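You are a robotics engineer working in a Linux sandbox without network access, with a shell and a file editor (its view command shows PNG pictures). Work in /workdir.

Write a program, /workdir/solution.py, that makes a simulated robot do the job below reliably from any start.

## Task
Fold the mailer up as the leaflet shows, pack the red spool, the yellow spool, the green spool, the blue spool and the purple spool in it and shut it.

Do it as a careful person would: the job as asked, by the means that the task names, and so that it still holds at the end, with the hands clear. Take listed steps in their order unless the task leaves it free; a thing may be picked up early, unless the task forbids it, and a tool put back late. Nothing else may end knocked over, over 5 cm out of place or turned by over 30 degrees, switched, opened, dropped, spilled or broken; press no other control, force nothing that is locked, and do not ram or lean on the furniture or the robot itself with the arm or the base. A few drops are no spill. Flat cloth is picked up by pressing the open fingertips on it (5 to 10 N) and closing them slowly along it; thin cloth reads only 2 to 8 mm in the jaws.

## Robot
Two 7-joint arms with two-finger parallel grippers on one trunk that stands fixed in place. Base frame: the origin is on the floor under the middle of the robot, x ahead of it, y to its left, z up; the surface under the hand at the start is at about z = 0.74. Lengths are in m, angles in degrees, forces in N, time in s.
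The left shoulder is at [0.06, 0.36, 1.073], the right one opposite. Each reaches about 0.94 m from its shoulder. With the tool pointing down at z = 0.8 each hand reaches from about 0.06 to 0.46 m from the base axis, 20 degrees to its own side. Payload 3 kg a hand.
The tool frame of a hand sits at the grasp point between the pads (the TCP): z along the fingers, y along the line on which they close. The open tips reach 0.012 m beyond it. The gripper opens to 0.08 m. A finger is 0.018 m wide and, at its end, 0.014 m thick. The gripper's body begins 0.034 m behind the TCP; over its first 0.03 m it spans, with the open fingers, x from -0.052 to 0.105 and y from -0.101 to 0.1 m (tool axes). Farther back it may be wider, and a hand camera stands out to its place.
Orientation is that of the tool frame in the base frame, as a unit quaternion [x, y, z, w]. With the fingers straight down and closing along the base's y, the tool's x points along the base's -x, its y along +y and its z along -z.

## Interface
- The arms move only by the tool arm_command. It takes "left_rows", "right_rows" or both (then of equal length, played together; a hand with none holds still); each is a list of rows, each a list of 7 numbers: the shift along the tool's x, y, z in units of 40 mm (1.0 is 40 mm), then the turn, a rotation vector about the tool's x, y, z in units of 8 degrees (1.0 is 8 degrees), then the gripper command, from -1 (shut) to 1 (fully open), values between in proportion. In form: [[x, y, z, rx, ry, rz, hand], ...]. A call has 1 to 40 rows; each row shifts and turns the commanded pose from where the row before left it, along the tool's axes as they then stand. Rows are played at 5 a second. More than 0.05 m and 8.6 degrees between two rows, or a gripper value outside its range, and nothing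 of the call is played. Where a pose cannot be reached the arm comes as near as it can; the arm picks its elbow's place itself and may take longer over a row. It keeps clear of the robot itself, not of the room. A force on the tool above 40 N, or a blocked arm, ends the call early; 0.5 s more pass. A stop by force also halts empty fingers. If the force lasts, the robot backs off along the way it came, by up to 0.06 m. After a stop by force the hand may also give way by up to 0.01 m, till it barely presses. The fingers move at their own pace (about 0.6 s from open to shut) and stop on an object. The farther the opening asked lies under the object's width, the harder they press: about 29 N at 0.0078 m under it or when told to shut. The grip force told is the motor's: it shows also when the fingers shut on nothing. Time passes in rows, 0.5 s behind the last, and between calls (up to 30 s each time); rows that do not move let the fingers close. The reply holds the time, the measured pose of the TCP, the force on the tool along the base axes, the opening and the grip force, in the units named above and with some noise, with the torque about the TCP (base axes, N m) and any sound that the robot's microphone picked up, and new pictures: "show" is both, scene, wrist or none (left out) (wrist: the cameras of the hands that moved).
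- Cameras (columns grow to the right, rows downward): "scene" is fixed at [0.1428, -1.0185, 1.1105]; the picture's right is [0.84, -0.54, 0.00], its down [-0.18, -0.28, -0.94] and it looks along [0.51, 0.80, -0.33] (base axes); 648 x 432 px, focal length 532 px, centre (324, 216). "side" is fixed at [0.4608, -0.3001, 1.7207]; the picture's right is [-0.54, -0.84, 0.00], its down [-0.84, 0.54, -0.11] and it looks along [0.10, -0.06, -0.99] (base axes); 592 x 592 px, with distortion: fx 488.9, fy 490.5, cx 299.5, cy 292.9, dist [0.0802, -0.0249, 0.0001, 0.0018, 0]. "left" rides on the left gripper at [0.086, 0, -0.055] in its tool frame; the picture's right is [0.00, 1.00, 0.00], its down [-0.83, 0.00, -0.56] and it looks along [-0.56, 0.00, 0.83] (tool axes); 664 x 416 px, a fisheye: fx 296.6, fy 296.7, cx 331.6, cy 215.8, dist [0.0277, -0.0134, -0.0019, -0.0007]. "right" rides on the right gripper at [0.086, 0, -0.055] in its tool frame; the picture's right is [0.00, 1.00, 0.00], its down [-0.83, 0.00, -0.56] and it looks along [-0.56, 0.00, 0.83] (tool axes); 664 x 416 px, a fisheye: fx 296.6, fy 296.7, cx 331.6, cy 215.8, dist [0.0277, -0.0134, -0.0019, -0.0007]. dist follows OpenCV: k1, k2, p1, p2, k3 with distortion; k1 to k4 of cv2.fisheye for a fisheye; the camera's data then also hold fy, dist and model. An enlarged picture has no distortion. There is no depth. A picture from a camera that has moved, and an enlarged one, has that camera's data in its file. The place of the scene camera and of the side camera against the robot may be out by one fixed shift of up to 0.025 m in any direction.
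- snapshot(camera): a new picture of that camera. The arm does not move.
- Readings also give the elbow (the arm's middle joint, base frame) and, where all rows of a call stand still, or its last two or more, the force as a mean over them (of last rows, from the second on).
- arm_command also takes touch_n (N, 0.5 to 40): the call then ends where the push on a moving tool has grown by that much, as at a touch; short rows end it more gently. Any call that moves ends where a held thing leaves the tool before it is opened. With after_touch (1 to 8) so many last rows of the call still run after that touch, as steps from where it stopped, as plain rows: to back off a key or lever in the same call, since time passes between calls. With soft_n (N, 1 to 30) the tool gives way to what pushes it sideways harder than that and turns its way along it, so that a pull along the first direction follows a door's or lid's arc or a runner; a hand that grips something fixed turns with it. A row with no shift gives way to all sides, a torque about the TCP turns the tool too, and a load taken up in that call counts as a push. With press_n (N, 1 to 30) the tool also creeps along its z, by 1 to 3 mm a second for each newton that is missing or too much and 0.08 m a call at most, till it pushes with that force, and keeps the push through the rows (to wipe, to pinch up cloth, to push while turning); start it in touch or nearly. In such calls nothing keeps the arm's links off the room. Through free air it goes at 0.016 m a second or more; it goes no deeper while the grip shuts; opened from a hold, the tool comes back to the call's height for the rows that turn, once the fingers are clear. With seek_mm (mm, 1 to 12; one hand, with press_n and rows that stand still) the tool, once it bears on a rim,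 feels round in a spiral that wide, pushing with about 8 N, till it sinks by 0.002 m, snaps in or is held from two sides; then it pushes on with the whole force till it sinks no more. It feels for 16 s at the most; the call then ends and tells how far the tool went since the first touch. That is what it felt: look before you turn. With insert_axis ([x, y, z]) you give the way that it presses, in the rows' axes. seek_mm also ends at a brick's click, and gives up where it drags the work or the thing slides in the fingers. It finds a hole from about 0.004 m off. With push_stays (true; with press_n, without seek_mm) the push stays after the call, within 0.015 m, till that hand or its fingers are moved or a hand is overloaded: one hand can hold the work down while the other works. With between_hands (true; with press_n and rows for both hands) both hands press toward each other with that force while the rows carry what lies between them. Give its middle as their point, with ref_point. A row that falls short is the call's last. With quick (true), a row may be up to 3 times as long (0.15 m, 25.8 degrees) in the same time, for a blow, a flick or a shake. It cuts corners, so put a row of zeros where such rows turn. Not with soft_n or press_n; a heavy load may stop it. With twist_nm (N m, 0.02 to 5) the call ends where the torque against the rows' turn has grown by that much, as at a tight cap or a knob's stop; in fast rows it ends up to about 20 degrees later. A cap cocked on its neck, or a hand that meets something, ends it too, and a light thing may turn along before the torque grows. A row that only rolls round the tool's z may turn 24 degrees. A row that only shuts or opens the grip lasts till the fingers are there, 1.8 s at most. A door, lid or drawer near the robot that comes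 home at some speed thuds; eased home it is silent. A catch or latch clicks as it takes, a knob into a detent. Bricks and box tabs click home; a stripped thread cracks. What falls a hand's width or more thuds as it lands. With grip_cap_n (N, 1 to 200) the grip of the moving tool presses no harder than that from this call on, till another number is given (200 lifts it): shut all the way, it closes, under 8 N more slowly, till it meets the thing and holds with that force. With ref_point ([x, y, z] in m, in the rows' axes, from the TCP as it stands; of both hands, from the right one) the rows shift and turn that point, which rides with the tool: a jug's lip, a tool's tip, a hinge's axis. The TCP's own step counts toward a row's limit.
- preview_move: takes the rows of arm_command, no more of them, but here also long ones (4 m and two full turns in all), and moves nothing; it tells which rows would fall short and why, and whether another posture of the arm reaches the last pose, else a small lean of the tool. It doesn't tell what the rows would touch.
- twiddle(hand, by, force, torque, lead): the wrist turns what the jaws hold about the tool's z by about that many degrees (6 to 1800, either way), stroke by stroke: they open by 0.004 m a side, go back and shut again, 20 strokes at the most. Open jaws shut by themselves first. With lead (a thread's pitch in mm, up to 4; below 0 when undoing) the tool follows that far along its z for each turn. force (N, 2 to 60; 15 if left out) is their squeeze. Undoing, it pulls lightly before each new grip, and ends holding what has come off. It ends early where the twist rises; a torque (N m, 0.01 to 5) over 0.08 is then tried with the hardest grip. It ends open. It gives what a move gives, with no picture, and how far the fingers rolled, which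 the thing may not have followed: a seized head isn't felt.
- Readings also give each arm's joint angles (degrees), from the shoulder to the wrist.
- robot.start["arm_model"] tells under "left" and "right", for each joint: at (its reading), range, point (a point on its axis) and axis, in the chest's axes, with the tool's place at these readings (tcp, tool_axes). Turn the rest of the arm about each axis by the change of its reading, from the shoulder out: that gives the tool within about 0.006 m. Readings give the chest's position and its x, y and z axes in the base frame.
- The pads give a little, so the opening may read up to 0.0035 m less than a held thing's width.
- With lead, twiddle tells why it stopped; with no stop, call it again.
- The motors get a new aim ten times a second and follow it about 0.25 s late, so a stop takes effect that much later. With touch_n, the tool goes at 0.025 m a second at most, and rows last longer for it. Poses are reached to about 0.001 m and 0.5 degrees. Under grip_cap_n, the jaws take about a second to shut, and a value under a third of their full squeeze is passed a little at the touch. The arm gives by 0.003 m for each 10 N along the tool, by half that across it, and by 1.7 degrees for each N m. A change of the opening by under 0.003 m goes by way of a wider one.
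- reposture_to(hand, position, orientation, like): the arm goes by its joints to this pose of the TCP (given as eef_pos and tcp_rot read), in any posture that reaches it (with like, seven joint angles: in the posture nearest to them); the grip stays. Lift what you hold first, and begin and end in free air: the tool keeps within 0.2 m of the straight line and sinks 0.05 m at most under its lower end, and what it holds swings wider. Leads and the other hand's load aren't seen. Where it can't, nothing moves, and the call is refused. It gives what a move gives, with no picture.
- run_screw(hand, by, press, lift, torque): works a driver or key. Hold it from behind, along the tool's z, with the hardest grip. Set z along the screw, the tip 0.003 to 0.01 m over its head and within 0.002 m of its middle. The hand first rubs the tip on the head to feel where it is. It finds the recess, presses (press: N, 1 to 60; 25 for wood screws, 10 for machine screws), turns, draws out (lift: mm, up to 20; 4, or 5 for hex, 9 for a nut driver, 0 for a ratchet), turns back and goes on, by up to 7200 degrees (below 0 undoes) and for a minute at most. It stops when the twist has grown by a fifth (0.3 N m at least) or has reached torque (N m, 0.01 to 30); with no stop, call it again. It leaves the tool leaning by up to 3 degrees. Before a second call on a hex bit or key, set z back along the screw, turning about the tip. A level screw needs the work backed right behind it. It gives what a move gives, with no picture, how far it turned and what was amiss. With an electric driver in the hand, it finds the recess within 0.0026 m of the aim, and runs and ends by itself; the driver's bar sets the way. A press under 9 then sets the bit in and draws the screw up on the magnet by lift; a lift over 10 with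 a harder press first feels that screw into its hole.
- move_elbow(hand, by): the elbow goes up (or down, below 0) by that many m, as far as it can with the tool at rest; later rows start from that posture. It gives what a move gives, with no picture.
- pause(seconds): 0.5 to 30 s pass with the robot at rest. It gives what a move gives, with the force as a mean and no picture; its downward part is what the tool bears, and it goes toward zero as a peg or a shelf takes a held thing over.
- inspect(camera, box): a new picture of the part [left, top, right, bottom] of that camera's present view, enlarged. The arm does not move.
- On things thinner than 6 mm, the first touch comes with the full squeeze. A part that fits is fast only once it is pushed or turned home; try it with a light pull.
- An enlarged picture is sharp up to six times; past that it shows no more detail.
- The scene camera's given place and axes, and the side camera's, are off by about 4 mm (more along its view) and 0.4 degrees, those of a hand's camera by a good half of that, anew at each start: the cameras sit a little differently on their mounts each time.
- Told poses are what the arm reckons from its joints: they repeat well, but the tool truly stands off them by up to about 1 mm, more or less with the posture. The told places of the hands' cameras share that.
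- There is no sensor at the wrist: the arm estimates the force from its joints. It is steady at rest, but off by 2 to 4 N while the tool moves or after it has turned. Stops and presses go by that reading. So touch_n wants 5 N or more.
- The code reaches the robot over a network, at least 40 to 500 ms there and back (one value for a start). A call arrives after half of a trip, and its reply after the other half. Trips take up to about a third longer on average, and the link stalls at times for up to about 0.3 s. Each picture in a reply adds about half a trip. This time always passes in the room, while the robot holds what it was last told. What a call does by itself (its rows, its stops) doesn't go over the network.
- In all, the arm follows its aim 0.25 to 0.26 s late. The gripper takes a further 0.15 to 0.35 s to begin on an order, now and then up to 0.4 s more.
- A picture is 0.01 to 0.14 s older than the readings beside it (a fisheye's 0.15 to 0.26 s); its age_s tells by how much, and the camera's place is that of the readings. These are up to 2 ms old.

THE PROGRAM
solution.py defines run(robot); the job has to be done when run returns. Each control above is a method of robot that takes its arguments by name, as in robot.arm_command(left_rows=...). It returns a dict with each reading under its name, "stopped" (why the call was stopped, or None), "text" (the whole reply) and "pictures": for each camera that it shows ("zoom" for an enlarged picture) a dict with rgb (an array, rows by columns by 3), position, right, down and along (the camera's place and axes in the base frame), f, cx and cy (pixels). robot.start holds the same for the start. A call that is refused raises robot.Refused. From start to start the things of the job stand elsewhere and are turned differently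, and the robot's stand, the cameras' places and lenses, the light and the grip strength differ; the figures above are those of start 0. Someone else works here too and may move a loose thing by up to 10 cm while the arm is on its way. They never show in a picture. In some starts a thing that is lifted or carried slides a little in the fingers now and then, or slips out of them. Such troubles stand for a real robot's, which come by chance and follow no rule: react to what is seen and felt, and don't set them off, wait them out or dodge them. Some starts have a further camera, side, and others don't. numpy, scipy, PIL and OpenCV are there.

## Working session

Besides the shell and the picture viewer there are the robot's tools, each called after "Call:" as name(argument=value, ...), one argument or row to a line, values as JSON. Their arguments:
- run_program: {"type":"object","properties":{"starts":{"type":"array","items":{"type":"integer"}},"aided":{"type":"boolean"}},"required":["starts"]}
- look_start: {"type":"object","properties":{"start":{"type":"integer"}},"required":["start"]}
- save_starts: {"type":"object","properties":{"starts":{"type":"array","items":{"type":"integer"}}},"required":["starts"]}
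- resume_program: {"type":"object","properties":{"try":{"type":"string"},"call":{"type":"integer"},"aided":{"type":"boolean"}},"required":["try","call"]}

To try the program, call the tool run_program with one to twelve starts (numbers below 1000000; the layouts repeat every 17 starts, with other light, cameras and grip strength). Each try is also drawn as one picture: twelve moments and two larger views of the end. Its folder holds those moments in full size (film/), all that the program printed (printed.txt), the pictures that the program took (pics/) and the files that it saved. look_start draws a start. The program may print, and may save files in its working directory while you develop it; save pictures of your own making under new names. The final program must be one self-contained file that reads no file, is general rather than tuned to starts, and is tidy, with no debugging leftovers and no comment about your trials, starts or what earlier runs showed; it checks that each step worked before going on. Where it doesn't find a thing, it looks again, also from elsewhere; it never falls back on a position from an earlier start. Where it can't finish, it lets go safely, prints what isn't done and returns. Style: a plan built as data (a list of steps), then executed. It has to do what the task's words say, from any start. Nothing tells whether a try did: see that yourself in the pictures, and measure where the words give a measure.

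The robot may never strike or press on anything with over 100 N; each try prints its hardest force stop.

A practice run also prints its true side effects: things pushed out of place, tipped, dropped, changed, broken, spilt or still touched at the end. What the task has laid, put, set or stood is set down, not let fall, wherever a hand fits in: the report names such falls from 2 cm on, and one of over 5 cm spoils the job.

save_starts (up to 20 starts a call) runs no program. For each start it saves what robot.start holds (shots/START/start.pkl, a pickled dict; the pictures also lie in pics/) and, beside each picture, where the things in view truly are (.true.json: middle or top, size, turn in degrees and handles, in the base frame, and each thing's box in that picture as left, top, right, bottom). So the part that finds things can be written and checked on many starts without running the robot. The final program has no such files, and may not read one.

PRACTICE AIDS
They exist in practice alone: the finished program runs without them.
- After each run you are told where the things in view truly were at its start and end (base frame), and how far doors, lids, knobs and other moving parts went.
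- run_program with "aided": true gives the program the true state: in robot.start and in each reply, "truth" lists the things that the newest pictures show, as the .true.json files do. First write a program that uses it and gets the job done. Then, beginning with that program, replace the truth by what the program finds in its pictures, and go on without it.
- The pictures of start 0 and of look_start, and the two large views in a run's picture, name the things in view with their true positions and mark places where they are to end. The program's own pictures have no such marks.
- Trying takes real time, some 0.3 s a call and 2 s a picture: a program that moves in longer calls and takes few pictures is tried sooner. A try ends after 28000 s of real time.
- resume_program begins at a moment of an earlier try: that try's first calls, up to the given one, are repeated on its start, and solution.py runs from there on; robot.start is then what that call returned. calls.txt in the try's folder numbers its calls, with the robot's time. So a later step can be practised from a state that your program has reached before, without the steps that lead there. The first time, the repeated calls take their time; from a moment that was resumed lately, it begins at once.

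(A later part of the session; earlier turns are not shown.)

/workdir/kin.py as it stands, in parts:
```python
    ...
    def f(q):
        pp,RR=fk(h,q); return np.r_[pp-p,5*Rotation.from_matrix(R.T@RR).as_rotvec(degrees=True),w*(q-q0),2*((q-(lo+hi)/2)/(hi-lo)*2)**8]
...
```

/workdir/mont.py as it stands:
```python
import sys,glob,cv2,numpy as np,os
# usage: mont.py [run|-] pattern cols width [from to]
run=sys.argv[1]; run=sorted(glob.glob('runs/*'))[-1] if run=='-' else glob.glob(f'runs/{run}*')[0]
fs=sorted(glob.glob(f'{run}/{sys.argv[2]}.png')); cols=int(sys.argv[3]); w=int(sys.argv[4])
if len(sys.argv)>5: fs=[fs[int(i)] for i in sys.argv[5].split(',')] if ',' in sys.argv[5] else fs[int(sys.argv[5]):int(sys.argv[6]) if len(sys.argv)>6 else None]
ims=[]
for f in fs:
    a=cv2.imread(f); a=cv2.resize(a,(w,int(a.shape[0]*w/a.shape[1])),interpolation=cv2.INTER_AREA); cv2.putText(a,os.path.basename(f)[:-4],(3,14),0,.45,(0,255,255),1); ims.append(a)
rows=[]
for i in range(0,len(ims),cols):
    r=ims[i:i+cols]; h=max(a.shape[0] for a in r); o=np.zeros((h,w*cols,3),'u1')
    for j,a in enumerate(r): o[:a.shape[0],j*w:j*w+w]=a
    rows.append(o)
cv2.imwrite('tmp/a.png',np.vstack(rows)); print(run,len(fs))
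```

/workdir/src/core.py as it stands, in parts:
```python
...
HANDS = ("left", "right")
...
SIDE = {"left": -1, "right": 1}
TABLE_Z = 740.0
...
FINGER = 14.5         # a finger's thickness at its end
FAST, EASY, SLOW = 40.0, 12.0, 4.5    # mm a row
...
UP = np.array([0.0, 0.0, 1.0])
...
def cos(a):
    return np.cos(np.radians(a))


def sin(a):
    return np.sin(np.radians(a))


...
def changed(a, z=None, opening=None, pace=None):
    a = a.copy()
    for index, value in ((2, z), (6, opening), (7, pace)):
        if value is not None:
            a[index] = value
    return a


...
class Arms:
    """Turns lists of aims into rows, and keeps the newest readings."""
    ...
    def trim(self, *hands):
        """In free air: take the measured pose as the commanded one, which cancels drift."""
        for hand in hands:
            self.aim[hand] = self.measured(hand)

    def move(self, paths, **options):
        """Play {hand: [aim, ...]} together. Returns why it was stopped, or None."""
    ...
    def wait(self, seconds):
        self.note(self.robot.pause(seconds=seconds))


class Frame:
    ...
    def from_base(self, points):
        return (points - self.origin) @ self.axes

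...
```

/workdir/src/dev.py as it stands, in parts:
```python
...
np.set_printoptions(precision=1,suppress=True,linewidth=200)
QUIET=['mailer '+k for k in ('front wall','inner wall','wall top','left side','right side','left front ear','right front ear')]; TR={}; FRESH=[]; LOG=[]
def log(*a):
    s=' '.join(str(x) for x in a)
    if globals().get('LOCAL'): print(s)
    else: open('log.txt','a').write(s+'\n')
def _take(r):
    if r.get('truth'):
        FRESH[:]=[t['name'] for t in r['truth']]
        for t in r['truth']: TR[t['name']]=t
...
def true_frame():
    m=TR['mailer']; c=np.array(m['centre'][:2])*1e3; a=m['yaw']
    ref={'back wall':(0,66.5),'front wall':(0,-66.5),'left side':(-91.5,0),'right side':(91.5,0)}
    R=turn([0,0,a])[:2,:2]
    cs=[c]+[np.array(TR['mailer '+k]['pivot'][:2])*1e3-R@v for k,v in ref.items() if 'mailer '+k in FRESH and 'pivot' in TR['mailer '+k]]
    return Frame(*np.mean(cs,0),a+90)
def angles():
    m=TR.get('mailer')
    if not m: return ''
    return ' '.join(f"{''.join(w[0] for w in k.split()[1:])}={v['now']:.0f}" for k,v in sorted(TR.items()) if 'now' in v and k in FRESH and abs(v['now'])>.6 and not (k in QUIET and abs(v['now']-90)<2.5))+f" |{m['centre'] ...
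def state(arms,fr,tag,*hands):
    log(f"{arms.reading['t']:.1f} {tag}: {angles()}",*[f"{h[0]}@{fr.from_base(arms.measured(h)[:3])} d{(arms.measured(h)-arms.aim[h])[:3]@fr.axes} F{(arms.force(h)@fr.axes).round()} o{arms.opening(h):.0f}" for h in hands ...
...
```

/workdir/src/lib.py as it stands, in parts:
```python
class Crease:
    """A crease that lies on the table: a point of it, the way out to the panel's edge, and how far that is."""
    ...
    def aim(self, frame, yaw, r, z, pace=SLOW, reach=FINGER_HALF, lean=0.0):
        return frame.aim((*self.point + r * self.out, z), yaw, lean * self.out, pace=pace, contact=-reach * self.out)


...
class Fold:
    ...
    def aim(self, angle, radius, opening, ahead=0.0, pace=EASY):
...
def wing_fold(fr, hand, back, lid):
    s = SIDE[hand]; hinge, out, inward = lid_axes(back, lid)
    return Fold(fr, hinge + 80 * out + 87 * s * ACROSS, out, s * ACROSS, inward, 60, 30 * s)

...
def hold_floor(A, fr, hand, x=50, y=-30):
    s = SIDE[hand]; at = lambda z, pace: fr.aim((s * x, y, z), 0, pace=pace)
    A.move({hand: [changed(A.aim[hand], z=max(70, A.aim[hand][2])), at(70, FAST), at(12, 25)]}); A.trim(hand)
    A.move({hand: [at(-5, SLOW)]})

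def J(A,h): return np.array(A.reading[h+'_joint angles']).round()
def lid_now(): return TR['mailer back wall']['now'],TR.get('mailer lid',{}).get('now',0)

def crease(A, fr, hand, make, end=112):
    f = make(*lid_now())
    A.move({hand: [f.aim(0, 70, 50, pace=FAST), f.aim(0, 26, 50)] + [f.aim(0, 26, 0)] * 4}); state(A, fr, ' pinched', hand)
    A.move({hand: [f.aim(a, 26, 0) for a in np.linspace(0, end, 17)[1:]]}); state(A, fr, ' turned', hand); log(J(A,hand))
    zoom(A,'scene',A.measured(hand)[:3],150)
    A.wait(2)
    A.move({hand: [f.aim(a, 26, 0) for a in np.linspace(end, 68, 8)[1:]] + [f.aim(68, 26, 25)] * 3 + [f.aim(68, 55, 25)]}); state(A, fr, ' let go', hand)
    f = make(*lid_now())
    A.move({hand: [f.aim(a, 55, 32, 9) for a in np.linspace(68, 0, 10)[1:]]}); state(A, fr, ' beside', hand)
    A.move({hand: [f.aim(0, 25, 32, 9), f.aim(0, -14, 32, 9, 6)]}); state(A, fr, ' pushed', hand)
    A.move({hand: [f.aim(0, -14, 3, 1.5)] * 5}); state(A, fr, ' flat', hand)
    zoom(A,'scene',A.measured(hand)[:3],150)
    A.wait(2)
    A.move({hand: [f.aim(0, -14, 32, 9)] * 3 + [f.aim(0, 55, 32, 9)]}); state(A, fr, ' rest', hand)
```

Call:
resume_program(
  try="029_start9",
  call=81,
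  aided=true,
)

```text
start 9: the program ran to its end; ended at 264 s after 18 calls; force stops 0; side effects: sample box is still touched; picture: runs/031_start9/film.png
truly, at the start (base frame, m): mailer middle [0.538, -0.371, 0.741], turned -69.0 degrees; red spool middle [0.544, -0.568, 0.751], turned -3.0 degrees; mailer inside top [0.539, -0.371, 0.743], turned -69.0 degrees; yellow spool middle [0.657, -0.544, 0.751], turned -110.0 degrees; green spool middle [0.42, -0.554, 0.751], turned 93.0 degrees; blue spool middle [0.515, -0.116, 0.751], turned 23.0 degrees; purple spool middle [0.619, -0.074, 0.751], turned -94.0 degrees; mailer right front ear middle [0.492, -0.51, 0.741], turned to -0.0 degrees (shut 90.0, open 0.0); mailer inner wall middle [0.406, -0.421, 0.741], turned to 0.0 degrees (shut 90.0, open 0.0); mailer wall top middle [0.43, -0.412, 0.741], turned to -0.0 degrees (shut 90.0, open 0.0); mailer left back ear middle [0.581, -0.233, 0.741], turned to 0.0 degrees (shut 90.0, open 0.0); mailer left side middle [0.497, -0.264, 0.741], turned to 0.0 degrees (shut 90.0, open 0.0); mailer front wall middle [0.454, -0.403, 0.741], turned to -0.0 degrees (shut 90.0, open 0.0); mailer right side middle [0.578, -0.478, 0.741], turned to 0.0 degrees (shut 90.0, open 0.0); mailer left lid wing middle [0.666, -0.212, 0.741], turned to 0.0 degrees (shut 90.0, open 0.0); mailer left front ear middle [0.412, -0.297, 0.741], turned to -0.0 degrees (shut 90.0, open 0.0)
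truly, at the end (base frame, m): mailer middle [0.486, -0.201, 0.741], turned -85.0 degrees; red spool middle [0.544, -0.568, 0.751], turned -3.0 degrees; mailer inside top [0.487, -0.201, 0.743], turned -85.0 degrees; yellow spool middle [0.657, -0.544, 0.751], turned -110.0 degrees; green spool middle [0.42, -0.554, 0.751], turned 93.0 degrees; blue spool middle [0.45, 0.081, 0.751], turned 23.0 degrees; purple spool middle [0.559, 0.08, 0.751], turned -94.0 degrees; mailer left side middle [0.478, -0.11, 0.764], turned to 89.1 degrees (shut 90.0, open 0.0); mailer inner wall middle [0.426, -0.207, 0.764], turned to 89.7 degrees (shut 90.0, open 0.0); mailer front wall middle [0.419, -0.207, 0.764], turned to 89.3 degrees (shut 90.0, open 0.0); mailer wall top middle [0.422, -0.207, 0.787], turned to 89.4 degrees (shut 90.0, open 0.0); mailer right lid wing middle [0.622, -0.285, 0.829], turned to 62.6 degrees (shut 90.0, open 0.0); mailer left back ear middle [0.542, -0.13, 0.764], turned to 91.0 degrees (shut 90.0, open 0.0); mailer back wall middle [0.57, -0.194, 0.755], turned to 36.8 degrees (shut 90.0, open 0.0); mailer right side middle [0.494, -0.293, 0.764], turned to 89.1 degrees (shut 90.0, open 0.0); mailer right back ear middle [0.555, -0.262, 0.764], turned to 88.2 degrees (shut 90.0, open 0.0)
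truly, parts that move: mailer right front ear turns from 90 (shut) to 0 (open) degrees: -0 at the start, -0 to -0 on the way, -0 at the end; mailer inner wall turns from 90 (shut) to 0 (open) degrees: 0 at the start, 0 to 89.7 on the way, 89.7 at the end; mailer wall top turns from 90 (shut) to 0 (open) degrees: -0 at the start, -0 to 89.4 on the way, 89.4 at the end; mailer left back ear turns from 90 (shut) to 0 (open) degrees: 0 at the start, 0 to 91 on the way, 91 at the end; mailer left side turns from 90 (shut) to 0 (open) degrees: 0 at the start, 0 to 89.1 on the way, 89.1 at the end; mailer front wall turns from 90 (shut) to 0 (open) degrees: -0 at the start, -0 to 89.3 on the way, 89.3 at the end; mailer right side turns from 90 (shut) to 0 (open) degrees: 0 at the start, 0 to 89.1 on the way, 89.1 at the end; mailer left lid wing turns from 90 (shut) to 0 (open) degrees: 0 at the start, 0 to 0 on the way, 0 at the end
```

```bash
cd /workdir && ./lg
```

```text
211.9 under: bw=2 lbe=91 l=10 lf=1 |480,-206,1 y-90 t0 r@[64.6 264 11.9] d[1.9 2 1.1] F[3 -2 10] o0
[-3 58 1 77 42 65 49]
214.5 half: bw=24 lbe=91 l=36 lf=1 |481,-205,1 y-89 t0 r@[63.2 199.1 132.2] d[0.6 0.6 0.1] F[-0 -3 9] o0
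217.5 up: bw=77 lbe=91 l=38 lf=-6 |480,-206,1 y-90 t0 r@[63.6 38.1 169 ] d[0.9 1.9 0.9] F[-1 0 10] o0
[-3 8 1 136 46 59 42]
 TEXT the left wrist leant on something, up to 4 N
224.5 rest: bw=37 lbe=91 l=18 |480,-206,1 y-90 t0 r@[63.1 211.2 121.3] d[0.5 1.1 -0.2] F[0 -5 8] o0
233.3 pinched: bw=38 lbe=91 l=17 rbe=88 |480,-207,1 y-90 t0 r@[113.9 148.7 94.2] d[0.9 -0.1 -0.2] F[1 0 2] o2
242.1 turned: lbe=91 l=16 rbe=88 rlw=111 |480,-207,1 y-91 t0 r@[78.4 130.6 109.3] d[1.2 1.5 1 ] F[-1 -4 8] o2
[31 19 -23 133 -58 18 81]
249.5 let go: bw=35 lbe=91 l=17 rbe=88 rlw=63 |480,-207,1 y-91 t0 r@[108.1 108.1 123.9] d[0.5 1 0.2] F[-2 -3 4] o25
253.9 beside: bw=35 lbe=91 rbe=88 rlw=62 |480,-207,1 y-91 t0 r@[142.6 146.5 97.6] d[0.6 1.3 1 ] F[0 -0 3] o32
256.7 pushed: lbe=91 l=21 rbe=88 rlw=97 |484,-203,1 y-87 t0 r@[76.1 148 98.9] d[3.1 2.8 2.2] F[4 2 3] o32
258.5 flat: lbe=91 l=21 rbe=88 rlw=93 |485,-202,1 y-86 t0 r@[74.5 153.1 94 ] d[1.5 1.9 1.9] F[3 1 4] o3
264.3 rest: bw=37 lbe=91 rbe=88 rlw=63 |486,-201,1 y-85 t0 r@[142.7 146.3 97.8] d[0.7 1.1 1.1] F[-1 0 1] o32
```

```bash
cd /workdir && python3 mont.py - 'pics/*zoom' 2 640; ./calls 031 20
```

```text
runs/031_start9 2
/workdir/runs/031_start9
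80 199.9;81 207.3;82 211.9;83 214.5;84 217.5;85 221.3 s pause;86 224.5;87 225.9;88 233.3;89 242.1;90 242.4 s snapshot;91 242.8 s inspect;92 245.8 s pause;93 249.5;94 253.9;95 256.7;96 258.5;97 258.8 s inspect;98 261.7 s pause;99 264.3;
```

View /workdir/tmp/a.png

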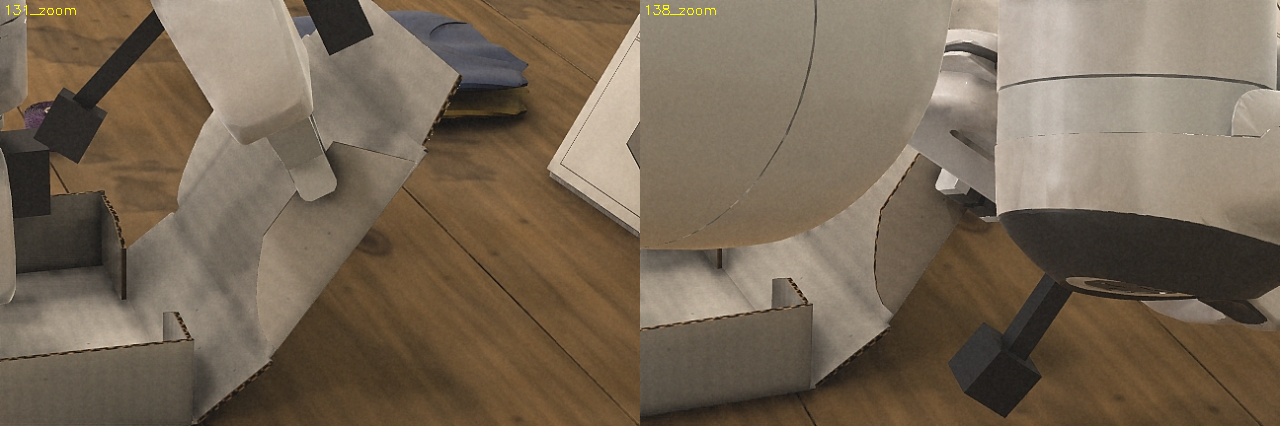

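```bash
cd /workdir
python3 - <<'E'
s=open('src/lib.py').read()
s=s[:s.index('def crease(A')]+'''
def hold_front(A, fr, hand='left', x=-40):
    at = lambda z, pace: fr.aim((x, -68, z), 0, (0, -35), pace=pace)
    A.move({hand: [at(85, FAST), at(56, 25)]}); A.trim(hand)
    A.move({hand: [at(39, SLOW)]})

def turn_panel(A, fr, hand, f, end=112, rest=66, hold=2):
    A.move({hand: [f.aim(a, 26, 0) for a in np.linspace(0, end, 17)[1:]]}); state(A, fr, ' turned', hand)
    A.wait(hold)
    A.move({hand: [f.aim(a, 26, 0) for a in np.linspace(end, rest, 8)[1:]] + [f.aim(rest, 26, 25)] * 3 + [f.aim(rest, 55, 25)]}); state(A, fr, ' let go', hand)

def flatten(A, fr, hand, f):
    A.move({hand: [f.aim(a, 55, 34, 9) for a in np.linspace(66, 0, 10)[1:]]})
    A.move({hand: [f.aim(0, 25, 34, 9), f.aim(0, -16, 34, 9, 6)]}); state(A, fr, ' pushed', hand)
    A.move({hand: [f.aim(0, -16, 0, 1.5)] * 5}); state(A, fr, ' flat', hand)
'''
open('src/lib.py','w').write(s)
E
cat > e17.py <<'E'
def main(robot):
    A=Arms(robot); _take(robot.start); fr=true_frame(); h='right'
    hold_front(A,fr); fr=true_frame(); state(A,fr,'hold','left'); log(J(A,'left'))
    L=204.5; c=Crease((0,66.5),(0,1),L)
    at=lambda r,z,pace=SLOW:c.aim(fr,0,r,z,pace)
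    A.move({h:[at(L+6,6,30)]}); A.trim(h)
    R=lambda a:L-4-.15*a
    A.move({h:[at(L+4,-.3),at(R(0),-.3),at(R(0),-.3)]+[at(R(a)*cos(a),R(a)*sin(a)-.3,5+a/4) for a in np.arange(2,27,2)]}); state(A,fr,'lift',h)
    A.move({h:[at(L+5,50,20)]}); state(A,fr,'rel',h)
    if sum(lid_now())<8: return
    def push(a,x=56,pace=20,r=180,yaw=-75):
        d=np.array([-sin(yaw),cos(yaw)])
        return fr.aim((x,66.5+r*cos(a)+FINGER*d[0],r*sin(a)),yaw,40*d,pace=pace,contact=-9*d)
    A.move({h:[push(16,95,FAST),push(6,90),push(6,pace=8)]}); state(A,fr,'under',h)
    A.move({h:[push(a,r=180-a/12,yaw=np.interp(a,[35,80],[-75,0])) for a in range(10,91,5)]}); state(A,fr,'up',h)
    A.move({h:[push(a,30,r=r,yaw=0) for a,r in ((88,140),(88,100),(100,85))]}); state(A,fr,'home',h,'left')
    if TR['mailer back wall']['now']<70: return
    A.move({h:[push(a,30,r=90,yaw=0) for a in (85,70)]+[push(62,30,r=150,yaw=0),push(50,30,r=190,yaw=0),push(45,30,r=215,yaw=0)]}); state(A,fr,'rest',h)
    fr=true_frame(); W={k:wing_fold(fr,k,*lid_now()) for k in HANDS}
    A.move({'left':[changed(A.aim['left'],z=65,pace=EASY)]}); A.trim(*HANDS)
    A.move({k:[fr.aim((SIDE[k]*190,200 if k==h else 0,150),30*SIDE[k],(20*SIDE[k],10)),W[k].aim(0,70,60,pace=FAST),W[k].aim(0,26,60)]+[W[k].aim(0,26,0)]*5 for k in HANDS}); state(A,fr,'pinched',*HANDS)
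    for k in ('right','left'):
        turn_panel(A,fr,k,W[k]); flatten(A,fr,k,W[k])
    A.wait(1)
    A.move({k:[W[k].aim(0,-16,34,9)]*3+[W[k].aim(0,60,34,9)] for k in HANDS}); state(A,fr,'rest',*HANDS)
E
./mk e17.py
```

```text
(no output)
```

Call:
resume_program(
  try="029_start9",
  call=77,
  aided=true,
)

```text
start 9: the program ran to its end; ended at 207 s after 5 calls; force stops 0; side effects: sample box front is still touched; sample box roll is still touched; picture: runs/032_start9/film.png
truly, at the start (base frame, m): mailer middle [0.538, -0.371, 0.741], turned -69.0 degrees; red spool middle [0.544, -0.568, 0.751], turned -3.0 degrees; mailer inside top [0.539, -0.371, 0.743], turned -69.0 degrees; yellow spool middle [0.657, -0.544, 0.751], turned -110.0 degrees; green spool middle [0.42, -0.554, 0.751], turned 93.0 degrees; blue spool middle [0.515, -0.116, 0.751], turned 23.0 degrees; purple spool middle [0.619, -0.074, 0.751], turned -94.0 degrees; mailer right front ear middle [0.492, -0.51, 0.741], turned to -0.0 degrees (shut 90.0, open 0.0); mailer inner wall middle [0.406, -0.421, 0.741], turned to 0.0 degrees (shut 90.0, open 0.0); mailer wall top middle [0.43, -0.412, 0.741], turned to -0.0 degrees (shut 90.0, open 0.0); mailer left back ear middle [0.581, -0.233, 0.741], turned to 0.0 degrees (shut 90.0, open 0.0); mailer left side middle [0.497, -0.264, 0.741], turned to 0.0 degrees (shut 90.0, open 0.0); mailer front wall middle [0.454, -0.403, 0.741], turned to -0.0 degrees (shut 90.0, open 0.0); mailer right side middle [0.578, -0.478, 0.741], turned to 0.0 degrees (shut 90.0, open 0.0); mailer left lid wing middle [0.666, -0.212, 0.741], turned to 0.0 degrees (shut 90.0, open 0.0); mailer left front ear middle [0.412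, -0.297, 0.741], turned to -0.0 degrees (shut 90.0, open 0.0)
truly, at the end (base frame, m): mailer middle [0.478, -0.206, 0.742], turned -90.0 degrees; red spool middle [0.544, -0.568, 0.751], turned -3.0 degrees; mailer inside top [0.48, -0.206, 0.743], turned -90.0 degrees; yellow spool middle [0.657, -0.544, 0.751], turned -110.0 degrees; green spool middle [0.42, -0.554, 0.751], turned 93.0 degrees; blue spool middle [0.45, 0.081, 0.751], turned 23.0 degrees; purple spool middle [0.559, 0.08, 0.751], turned -94.0 degrees; mailer wall top middle [0.415, -0.205, 0.787], turned to 89.3 degrees (shut 90.0, open 0.0); mailer front wall middle [0.411, -0.205, 0.764], turned to 89.9 degrees (shut 90.0, open 0.0); mailer inner wall middle [0.418, -0.205, 0.764], turned to 89.8 degrees (shut 90.0, open 0.0); mailer lid flap middle [0.731, -0.207, 0.749], turned to 1.1 degrees (shut 90.0, open 0.0); mailer left side middle [0.478, -0.114, 0.764], turned to 89.2 degrees (shut 90.0, open 0.0); mailer lid middle [0.651, -0.207, 0.744], turned to 3.1 degrees (shut 90.0, open 0.0); mailer left back ear middle [0.541, -0.14, 0.765], turned to 91.0 degrees (shut 90.0, open 0.0); mailer right side middle [0.477, -0.298, 0.764], turned to 89.2 degrees (shut 90.0, open 0.0); mailer left lid wing middle [0.654, -0.103, 0.745], turned to 0.3 degrees (shut 90.0, open 0.0)
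truly, parts that move: mailer right front ear turns from 90 (shut) to 0 (open) degrees: -0 at the start, -0 to 89.9 on the way, 89.9 at the end; mailer inner wall turns from 90 (shut) to 0 (open) degrees: 0 at the start, 0 to 89.8 on the way, 89.8 at the end; mailer wall top turns from 90 (shut) to 0 (open) degrees: -0 at the start, -0 to 89.4 on the way, 89.3 at the end; mailer left back ear turns from 90 (shut) to 0 (open) degrees: 0 at the start, 0 to 91 on the way, 91 at the end; mailer left side turns from 90 (shut) to 0 (open) degrees: 0 at the start, 0 to 89.2 on the way, 89.2 at the end; mailer front wall turns from 90 (shut) to 0 (open) degrees: -0 at the start, -0 to 89.9 on the way, 89.9 at the end; mailer right side turns from 90 (shut) to 0 (open) degrees: 0 at the start, 0 to 89.2 on the way, 89.2 at the end; mailer left lid wing turns from 90 (shut) to 0 (open) degrees: 0 at the start, 0 to 0.3 on the way, 0.3 at the end
```

```bash
cd /workdir && ./lg
```

```text
198.8 hold: lbe=91 |480,-205,2 y-90 t1 l@[-38.7 -67.8 47 ] d[0.9 0.5 8 ] F[-5 -2 21] o0
[92 42 -34 116 -40 16 106]
205.2 lift: lbe=91 l=22 lf=3 |478,-206,1 y-90 t0 r@[0.6 255.1 88.5] d[0.6 2.9 2.6] F[-3 5 9] o0
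206.5 rel: lbe=91 l=3 lf=1 |478,-206,2 y-90 t0 r@[0.6 284.7 50.3] d[0.6 -0.3 0.3] F[-3 -4 5] o0
```

```bash
cd /workdir && python3 - <<'E'
s=open('e17.py').read()
s=s.replace("L=204.5; c=Crease((0,66.5),(0,1),L)","L=159; c=Crease((0,112),(0,1),L)").replace("L-4-.15*a","L-4.5-.02*a").replace("np.arange(2,27,2)","np.arange(2,43,2)").replace("at(L+5,50,20)","at(L*cos(32)+5,L*sin(32)-4,20),at(L+5,45,20)").replace("push(16,95,FAST),push(6,90),push(6,pace=8)","push(20,105,FAST,r=215),push(7,95),push(7,pace=8)")
open('e17.py','w').write(s)
E
./mk e17.py
```

```text
(no output)
```

Call:
resume_program(
  try="029_start9",
  call=77,
  aided=true,
)

```text
start 9: the program ran to its end; ended at 221 s after 8 calls; force stops 0; side effects: sample box front is still touched; sample box roll is still touched; sample box lid is still touched; picture: runs/033_start9/film.png
truly, at the start (base frame, m): mailer middle [0.538, -0.371, 0.741], turned -69.0 degrees; red spool middle [0.544, -0.568, 0.751], turned -3.0 degrees; mailer inside top [0.539, -0.371, 0.743], turned -69.0 degrees; yellow spool middle [0.657, -0.544, 0.751], turned -110.0 degrees; green spool middle [0.42, -0.554, 0.751], turned 93.0 degrees; blue spool middle [0.515, -0.116, 0.751], turned 23.0 degrees; purple spool middle [0.619, -0.074, 0.751], turned -94.0 degrees; mailer right front ear middle [0.492, -0.51, 0.741], turned to -0.0 degrees (shut 90.0, open 0.0); mailer inner wall middle [0.406, -0.421, 0.741], turned to 0.0 degrees (shut 90.0, open 0.0); mailer wall top middle [0.43, -0.412, 0.741], turned to -0.0 degrees (shut 90.0, open 0.0); mailer left back ear middle [0.581, -0.233, 0.741], turned to 0.0 degrees (shut 90.0, open 0.0); mailer left side middle [0.497, -0.264, 0.741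], turned to 0.0 degrees (shut 90.0, open 0.0); mailer front wall middle [0.454, -0.403, 0.741], turned to -0.0 degrees (shut 90.0, open 0.0); mailer right side middle [0.578, -0.478, 0.741], turned to 0.0 degrees (shut 90.0, open 0.0); mailer left lid wing middle [0.666, -0.212, 0.741], turned to 0.0 degrees (shut 90.0, open 0.0); mailer left front ear middle [0.412, -0.297, 0.741], turned to -0.0 degrees (shut 90.0, open 0.0)
truly, at the end (base frame, m): mailer middle [0.485, -0.204, 0.741], turned -89.0 degrees; red spool middle [0.544, -0.568, 0.751], turned -3.0 degrees; mailer inside top [0.487, -0.204, 0.743], turned -89.0 degrees; yellow spool middle [0.657, -0.544, 0.751], turned -110.0 degrees; green spool middle [0.42, -0.554, 0.751], turned 93.0 degrees; blue spool middle [0.45, 0.081, 0.751], turned 23.0 degrees; purple spool middle [0.559, 0.08, 0.751], turned -94.0 degrees; mailer wall top middle [0.422, -0.205, 0.787], turned to 89.3 degrees (shut 90.0, open 0.0); mailer lid middle [0.555, -0.202, 0.794], turned to 123.4 degrees (shut 90.0, open 0.0); mailer front wall middle [0.418, -0.205, 0.764], turned to 89.3 degrees (shut 90.0, open 0.0); mailer inner wall middle [0.426, -0.205, 0.764], turned to 89.7 degrees (shut 90.0, open 0.0); mailer lid flap middle [0.501, -0.203, 0.852], turned to 1.2 degrees (shut 90.0, open 0.0); mailer right back ear middle [0.551, -0.268, 0.764], turned to 87.9 degrees (shut 90.0, open 0.0); mailer right lid wing middle [0.555, -0.306, 0.796], turned to 0.0 degrees (shut 90.0, open 0.0); mailer back wall middle [0.574, -0.201, 0.745], turned to 9.0 degrees (shut 90.0, open 0.0); mailer left side middle [0.483, -0.112, 0.764], turned to 89.2 degrees (shut 90.0, open 0.0)
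truly, parts that move: mailer right front ear turns from 90 (shut) to 0 (open) degrees: -0 at the start, -0 to 90.6 on the way, 90.6 at the end; mailer inner wall turns from 90 (shut) to 0 (open) degrees: 0 at the start, 0 to 89.7 on the way, 89.7 at the end; mailer wall top turns from 90 (shut) to 0 (open) degrees: -0 at the start, -0 to 89.4 on the way, 89.3 at the end; mailer left back ear turns from 90 (shut) to 0 (open) degrees: 0 at the start, 0 to 91 on the way, 91 at the end; mailer left side turns from 90 (shut) to 0 (open) degrees: 0 at the start, 0 to 89.2 on the way, 89.2 at the end; mailer front wall turns from 90 (shut) to 0 (open) degrees: -0 at the start, -0 to 90.6 on the way, 89.3 at the end; mailer right side turns from 90 (shut) to 0 (open) degrees: 0 at the start, 0 to 89.2 on the way, 89.2 at the end; mailer left lid wing turns from 90 (shut) to 0 (open) degrees: 0 at the start, 0 to 0.3 on the way, 0.3 at the end
```

```bash
cd /workdir && ./lg
```

```text
198.8 hold: lbe=91 |480,-205,2 y-90 t1 l@[-38.7 -67.8 47 ] d[0.9 0.5 8 ] F[-5 -2 21] o0
[92 42 -34 116 -40 16 106]
206.2 lift: lbe=91 l=41 lf=4 |478,-206,1 y-90 t0 r@[0.2 237.6 105.4] d[0.2 2.4 2.9] F[-1 4 6] o0
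207.9 rel: lbe=91 l=13 lf=1 |478,-206,2 y-90 t0 r@[0.5 285.6 45.8] d[0.5 0.6 0.8] F[-3 -3 5] o0
212.7 under: lbe=91 l=15 lf=1 |480,-204,2 y-89 t0 r@[63.5 261.8 17.3] d[0.8 0.8 1.2] F[1 -3 8] o0
218.7 up: l=78 lf=1 rbe=88 |484,-205,14 y-89 t11 r@[56.4 73.8 167.1] d[0.4 0.4 0.4] F[-1 -3 4] o0
220.9 home: bw=9 l=124 lf=1 rbe=88 |485,-204,1 y-89 t0 r@[30.5 57.8 77.6] d[0.5 -0.9 -0.3] F[-1 -2 4] o0 l@[-37.8 -68.8 43.6] d[1.9 -0.5 4.6] F[-0 -1 12] o0
```

```bash
cd /workdir && python3 - <<'E'
s=open('e17.py').read()
a=s.index("    hold_front"); b=s.index("    fr=true_frame(); W=")
s=s[:a]+'''    A.move({h:[fr.aim((100,255,60),108)]})
    hold_floor(A,fr,'left',45,-25); fr=true_frame(); state(A,fr,'hold','left')
    at=lambda a,bite,up=0,pace=SLOW:fr.aim((77-bite,66.5+186*cos(a),186*sin(a)-.5+up),108,pace=pace,contact=(-9*cos(18),-9*sin(18)))
    A.move({h:[at(0,-6,7,30)]}); A.trim(h)
    A.move({h:[at(0,-4),at(0,4),at(0,4)]+[at(a,4+.05*a,pace=5+a/3) for a in np.arange(2,21,2)]}); state(A,fr,'lift',h)
    A.move({h:[at(a,4+.05*a,pace=5+a/3) for a in np.arange(22,43,2)]}); state(A,fr,'lift',h)
    A.move({h:[at(30,2,pace=20),at(15,-15,pace=20)]}); state(A,fr,'rel',h)
    if sum(lid_now())<8: return
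    def push(a,x=56,pace=20,r=180,yaw=-75):
        d=np.array([-sin(yaw),cos(yaw)])
        return fr.aim((x,66.5+r*cos(a)+FINGER*d[0],r*sin(a)),yaw,40*d,pace=pace,contact=-9*d)
    A.move({h:[fr.aim((130,260,90),108),push(24,130,FAST,r=205),push(8,95),push(8,pace=8)]}); state(A,fr,'under',h)
    A.move({h:[push(a) for a in range(10,101,5)]}); state(A,fr,'up',h)
    if TR['mailer lid']['now']>45: return
    A.wait(1.5)
    A.move({h:[push(a) for a in range(95,44,-10)]+[push(45,170,FAST)]}); state(A,fr,'rest',h)
'''+s[b:]
s=s.replace("z=65,pace=EASY","z=70,pace=25")
open('e17.py','w').write(s)
s=open('src/lib.py').read()
s=s.replace("""A.trim(hand)
    A.move({hand: [at(-5, SLOW)]})

def J""","""A.trim(hand)
    A.move({hand: [at(-7.5, SLOW)]})

def J""")
s=s.replace("def lid_now(): return TR['mailer back wall']['now'],TR.get('mailer lid',{}).get('now',0)","""def lid_now():
    b,l=TR.get('mailer back wall',{}).get('now',0),TR.get('mailer lid',{}).get('now',0)
    if 'mailer back wall' not in FRESH and 'mailer lid' in FRESH:
        p=true_frame().from_base(np.array(TR['mailer lid']['pivot'])*1e3-TABLE_Z*UP); b=np.degrees(np.arctan2(p[2]-1.4,p[1]-66.5))
    return b,l""")
open('src/lib.py','w').write(s)
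s=open('src/dev.py').read()
s=s.replace('''+f" |{m['centre']''','''+(f" (bw{lid_now()[0]:.0f})" if 'mailer back wall' not in FRESH else '')+f" |{m['centre']''').replace("'right front ear')]","'right front ear','left back ear','right back ear')]")
open('src/dev.py','w').write(s)
E
./mk e17.py
```

```text
(no output)
```

Call:
resume_program(
  try="029_start9",
  call=77,
  aided=true,
)

```text
start 9: the program ran to its end; ended at 213 s after 7 calls; force stops 0; side effects: sample box is still touched; picture: runs/034_start9/film.png
truly, at the start (base frame, m): mailer middle [0.538, -0.371, 0.741], turned -69.0 degrees; red spool middle [0.544, -0.568, 0.751], turned -3.0 degrees; mailer inside top [0.539, -0.371, 0.743], turned -69.0 degrees; yellow spool middle [0.657, -0.544, 0.751], turned -110.0 degrees; green spool middle [0.42, -0.554, 0.751], turned 93.0 degrees; blue spool middle [0.515, -0.116, 0.751], turned 23.0 degrees; purple spool middle [0.619, -0.074, 0.751], turned -94.0 degrees; mailer right front ear middle [0.492, -0.51, 0.741], turned to -0.0 degrees (shut 90.0, open 0.0); mailer inner wall middle [0.406, -0.421, 0.741], turned to 0.0 degrees (shut 90.0, open 0.0); mailer wall top middle [0.43, -0.412, 0.741], turned to -0.0 degrees (shut 90.0, open 0.0); mailer left back ear middle [0.581, -0.233, 0.741], turned to 0.0 degrees (shut 90.0, open 0.0); mailer left side middle [0.497, -0.264, 0.741], turned to 0.0 degrees (shut 90.0, open 0.0); mailer front wall middle [0.454, -0.403, 0.741], turned to -0.0 degrees (shut 90.0, open 0.0); mailer right side middle [0.578, -0.478, 0.741], turned to 0.0 degrees (shut 90.0, open 0.0); mailer left lid wing middle [0.666, -0.212, 0.741], turned to 0.0 degrees (shut 90.0, open 0.0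); mailer left front ear middle [0.412, -0.297, 0.741], turned to -0.0 degrees (shut 90.0, open 0.0)
truly, at the end (base frame, m): mailer middle [0.482, -0.206, 0.741], turned -89.0 degrees; red spool middle [0.544, -0.568, 0.751], turned -3.0 degrees; mailer inside top [0.483, -0.206, 0.743], turned -89.0 degrees; yellow spool middle [0.657, -0.544, 0.751], turned -110.0 degrees; green spool middle [0.42, -0.554, 0.751], turned 93.0 degrees; blue spool middle [0.45, 0.081, 0.751], turned 23.0 degrees; purple spool middle [0.559, 0.08, 0.751], turned -94.0 degrees; mailer left side middle [0.481, -0.114, 0.764], turned to 89.1 degrees (shut 90.0, open 0.0); mailer inner wall middle [0.422, -0.206, 0.764], turned to 89.7 degrees (shut 90.0, open 0.0); mailer front wall middle [0.415, -0.206, 0.764], turned to 89.3 degrees (shut 90.0, open 0.0); mailer wall top middle [0.418, -0.206, 0.787], turned to 89.4 degrees (shut 90.0, open 0.0); mailer left back ear middle [0.544, -0.139, 0.764], turned to 91.0 degrees (shut 90.0, open 0.0); mailer right lid wing middle [0.659, -0.308, 0.742], turned to 0.3 degrees (shut 90.0, open 0.0); mailer lid flap middle [0.735, -0.203, 0.742], turned to -0.0 degrees (shut 90.0, open 0.0); mailer back wall middle [0.571, -0.205, 0.742], turned to 0.4 degrees (shut 90.0, open 0.0); mailer lid middle [0.655, -0.204, 0.742], turned to -0.4 degrees (shut 90.0, open 0.0)
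truly, parts that move: mailer right front ear turns from 90 (shut) to 0 (open) degrees: -0 at the start, -0 to 89.6 on the way, 89.6 at the end; mailer inner wall turns from 90 (shut) to 0 (open) degrees: 0 at the start, 0 to 89.7 on the way, 89.7 at the end; mailer wall top turns from 90 (shut) to 0 (open) degrees: -0 at the start, -0 to 89.4 on the way, 89.4 at the end; mailer left back ear turns from 90 (shut) to 0 (open) degrees: 0 at the start, 0 to 91 on the way, 91 at the end; mailer left side turns from 90 (shut) to 0 (open) degrees: 0 at the start, 0 to 89.2 on the way, 89.1 at the end; mailer front wall turns from 90 (shut) to 0 (open) degrees: -0 at the start, -0 to 89.3 on the way, 89.3 at the end; mailer right side turns from 90 (shut) to 0 (open) degrees: 0 at the start, 0 to 89.2 on the way, 89.1 at the end; mailer left lid wing turns from 90 (shut) to 0 (open) degrees: 0 at the start, 0 to 0.3 on the way, 0.3 at the end
```

```bash
cd /workdir && ./lg
```

```text
202.7 hold: |480,-206,1 y-90 t0 l@[-45 -24.7 3.3] d[1 1.3 10.8] F[-8 -5 25] o0
208.3 lift: |482,-205,1 y-89 t0 r@[81.1 244.3 63 ] d[0.5 0.2 -0.1] F[2 -0 -1] o0
211.3 lift: |482,-206,1 y-89 t0 r@[80.1 207.7 124 ] d[0.6 0.2 0 ] F[-0 -0 -0] o0
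213.1 rel: |482,-206,1 y-89 t0 r@[100.5 249.1 48.1] d[-0.1 0.1 0.5] F[2 -1 -2] o0
```

```bash
cd /workdir && python3 - <<'E'
s=open('e17.py').read()
a=s.index("    A.move({h:[fr.aim((100,255,60),108)]})"); b=s.index("    if TR['mailer lid']['now']>45")
s=s[:a]+'''    wall=lambda z,o=0,tilt=0,pace=SLOW:fr.aim((-40,-67.9+4.8*cos(tilt)-z*sin(tilt),z*cos(tilt)+4.8*sin(tilt)),-90,(0,-tilt),o,pace)
    A.move({h:[fr.aim((150,255,70),90)],'left':[wall(70,34,pace=FAST),wall(8,34,pace=20)]}); A.trim(*HANDS)
    A.move({'left':[wall(5,34)]+[wall(5)]*5+[wall(5,tilt=a) for a in np.linspace(0,14,8)]}); state(A,fr,'tipped','left')
    if TR['mailer']['tilt']<10: return
    def push(a,x=56,pace=20,r=180):
        return fr.aim((x,66.5+r*cos(a)+FINGER*min(1,a/50),r*sin(a)),90,(38,0),pace=pace,contact=(-9,0))
    A.move({h:[push(18,105,FAST),push(18,pace=EASY)]}); state(A,fr,'under',h)
    A.move({h:[push(a) for a in np.linspace(19,32,8)],'left':[wall(5,tilt=a) for a in np.linspace(14,0,8)]+[wall(-5)]}); state(A,fr,'down',*HANDS)
    A.move({h:[push(a) for a in range(35,101,5)]}); state(A,fr,'up',h)
'''+s[b:]
s=s.replace("A.move({'left':[changed(A.aim['left'],z=70,pace=25)]})","A.move({'left':[wall(5)]+[wall(5,34)]*3+[wall(70,34,pace=25)]})")
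open('e17.py','w').write(s)
E
./mk e17.py
```

```text
(no output)
```

Call:
resume_program(
  try="029_start9",
  call=77,
  aided=true,
)

```text
start 9: the program ran to its end; ended at 279 s after 23 calls; force stops 0; side effects: none; picture: runs/035_start9/film.png
truly, at the start (base frame, m): mailer middle [0.538, -0.371, 0.741], turned -69.0 degrees; red spool middle [0.544, -0.568, 0.751], turned -3.0 degrees; mailer inside top [0.539, -0.371, 0.743], turned -69.0 degrees; yellow spool middle [0.657, -0.544, 0.751], turned -110.0 degrees; green spool middle [0.42, -0.554, 0.751], turned 93.0 degrees; blue spool middle [0.515, -0.116, 0.751], turned 23.0 degrees; purple spool middle [0.619, -0.074, 0.751], turned -94.0 degrees; mailer right front ear middle [0.492, -0.51, 0.741], turned to -0.0 degrees (shut 90.0, open 0.0); mailer inner wall middle [0.406, -0.421, 0.741], turned to 0.0 degrees (shut 90.0, open 0.0); mailer wall top middle [0.43, -0.412, 0.741], turned to -0.0 degrees (shut 90.0, open 0.0); mailer left back ear middle [0.581, -0.233, 0.741], turned to 0.0 degrees (shut 90.0, open 0.0); mailer left side middle [0.497, -0.264, 0.741], turned to 0.0 degrees (shut 90.0, open 0.0); mailer front wall middle [0.454, -0.403, 0.741], turned to -0.0 degrees (shut 90.0, open 0.0); mailer right side middle [0.578, -0.478, 0.741], turned to 0.0 degrees (shut 90.0, open 0.0); mailer left lid wing middle [0.666, -0.212, 0.741], turned to 0.0 degrees (shut 90.0, open 0.0); mailer left front ear middle [0.412, -0.297, 0.741], turned to -0.0 degrees (shut 90.0, open 0.0)
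truly, at the end (base frame, m): mailer middle [0.484, -0.197, 0.741], turned -85.0 degrees; red spool middle [0.544, -0.568, 0.751], turned -3.0 degrees; mailer inside top [0.485, -0.197, 0.743], turned -85.0 degrees; yellow spool middle [0.657, -0.544, 0.751], turned -110.0 degrees; green spool middle [0.42, -0.554, 0.751], turned 93.0 degrees; blue spool middle [0.45, 0.081, 0.751], turned 23.0 degrees; purple spool middle [0.559, 0.08, 0.751], turned -94.0 degrees; mailer left lid wing middle [0.603, -0.1, 0.833], turned to 97.5 degrees (shut 90.0, open 0.0); mailer right lid wing middle [0.619, -0.268, 0.832], turned to 103.5 degrees (shut 90.0, open 0.0); mailer left back ear middle [0.54, -0.125, 0.764], turned to 90.8 degrees (shut 90.0, open 0.0); mailer lid middle [0.622, -0.184, 0.82], turned to 7.5 degrees (shut 90.0, open 0.0); mailer lid flap middle [0.672, -0.179, 0.882], turned to 0.0 degrees (shut 90.0, open 0.0); mailer right back ear middle [0.554, -0.257, 0.764], turned to 87.9 degrees (shut 90.0, open 0.0); mailer right side middle [0.492, -0.288, 0.764], turned to 89.1 degrees (shut 90.0, open 0.0); mailer left side middle [0.475, -0.105, 0.764], turned to 89.1 degrees (shut 90.0, open 0.0); mailer back wall middle [0.567, -0.189, 0.757], turned to 43.2 degrees (shut 90.0, open 0.0)
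truly, parts that move: mailer right front ear turns from 90 (shut) to 0 (open) degrees: -0 at the start, -0 to 90 on the way, 89.6 at the end; mailer inner wall turns from 90 (shut) to 0 (open) degrees: 0 at the start, 0 to 91.1 on the way, 90.5 at the end; mailer wall top turns from 90 (shut) to 0 (open) degrees: -0 at the start, -0 to 89.7 on the way, 88.6 at the end; mailer left back ear turns from 90 (shut) to 0 (open) degrees: 0 at the start, 0 to 91 on the way, 90.8 at the end; mailer left side turns from 90 (shut) to 0 (open) degrees: 0 at the start, 0 to 89.2 on the way, 89.1 at the end; mailer front wall turns from 90 (shut) to 0 (open) degrees: -0 at the start, -0 to 90.5 on the way, 89.3 at the end; mailer right side turns from 90 (shut) to 0 (open) degrees: 0 at the start, 0 to 89.2 on the way, 89.1 at the end; mailer left lid wing turns from 90 (shut) to 0 (open) degrees: 0 at the start, -0.1 to 172 on the way, 97.5 at the end
```

```bash
cd /workdir && ./lg
```

```text
202.9 tipped: (bw-0) |478,-204,18 y-90 t14 l@[-40.4 -65 6.7] d[-0.4 -0.5 0.7] F[-1 -1 3] o9
205.6 under: (bw44) |477,-201,17 y-88 t13 r@[66.3 244.7 51.9] d[3.2 1.8 1.8] F[4 4 2] o0
208.6 down: l=11 (bw34) |483,-201,4 y-87 t2 l@[-40.1 -62.8 5 ] d[-0.1 0.3 10 ] F[-7 -5 24] o9 r@[64.3 228.6 90.3] d[1.2 0.1 0.4] F[1 1 -0] o0
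212.3 up: l=14 lf=-1 (bw92) |482,-203,3 y-88 t2 r@[64.3 49.6 172.1] d[1.2 -0.1 0.3] F[-0 -0 -1] o0
218.2 rest: bw=42 |482,-204,2 y-89 t0 r@[177.6 207.2 122.5] d[0.5 0.4 0.7] F[-1 -0 -0] o0
228.4 pinched: bw=42 llw=1 l=14 rlw=-2 |479,-198,3 y-90 t1 l@[-113 144.2 98.3] d[0 -0.4 -0.2] F[-0 -3 4] o3 r@[112.7 144.4 99.8] d[-0.3 -0.2 1.3] F[-2 -2 3] o2
235.6 turned: bw=37 l=20 rlw=111 |478,-199,5 y-89 t2 r@[76.8 125.2 114.2] d[-0.5 0.6 2.3] F[-3 -4 11] o2
242.0 let go: bw=45 llw=2 l=11 rlw=61 |480,-197,1 y-91 t0 r@[110.2 103.4 126.7] d[0.9 0.6 0.3] F[-0 -2 5] o24
249.2 pushed: bw=44 llw=1 l=12 rlw=126 |481,-197,2 y-90 t0 r@[72.6 137.3 104 ] d[1.6 0.1 0.5] F[2 -1 3] o34
251.0 flat: bw=44 llw=1 l=12 rlw=172 |483,-199,2 y-90 t0 r@[72.2 143.3 99.8] d[1.2 -0.1 0.4] F[3 -3 4] o4
258.2 turned: bw=45 llw=112 l=10 rlw=172 |483,-202,2 y-89 t0 l@[-80.5 125.1 110.6] d[-3.3 0.6 -1.2] F[-7 -1 3] o3
264.8 let go: bw=44 llw=62 l=11 rlw=172 |483,-197,2 y-90 t0 l@[-110 103.1 126.4] d[-0.7 0.3 -0 ] F[-1 -1 4] o25
272.1 pushed: bw=44 llw=121 l=11 rlw=172 |486,-194,2 y-92 t0 l@[-71.9 137.3 103.6] d[-0.9 0.2 0.1] F[-2 -3 5] o35
273.9 flat: bw=45 llw=172 l=11 rlw=172 |484,-195,3 y-90 t1 l@[-71.8 143.2 100.1] d[-0.8 -0.1 0.7] F[-2 -2 4] o5
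278.5 rest: bw=43 llw=98 l=8 rlw=104 |484,-197,1 y-85 t0 l@[-147.3 137.3 103.7] d[-0.3 0.2 0.2] F[-0 -3 5] o34 r@[147.9 137.9 104.3] d[0.9 0.7 0.8] F[-1 -2 1] o34
```

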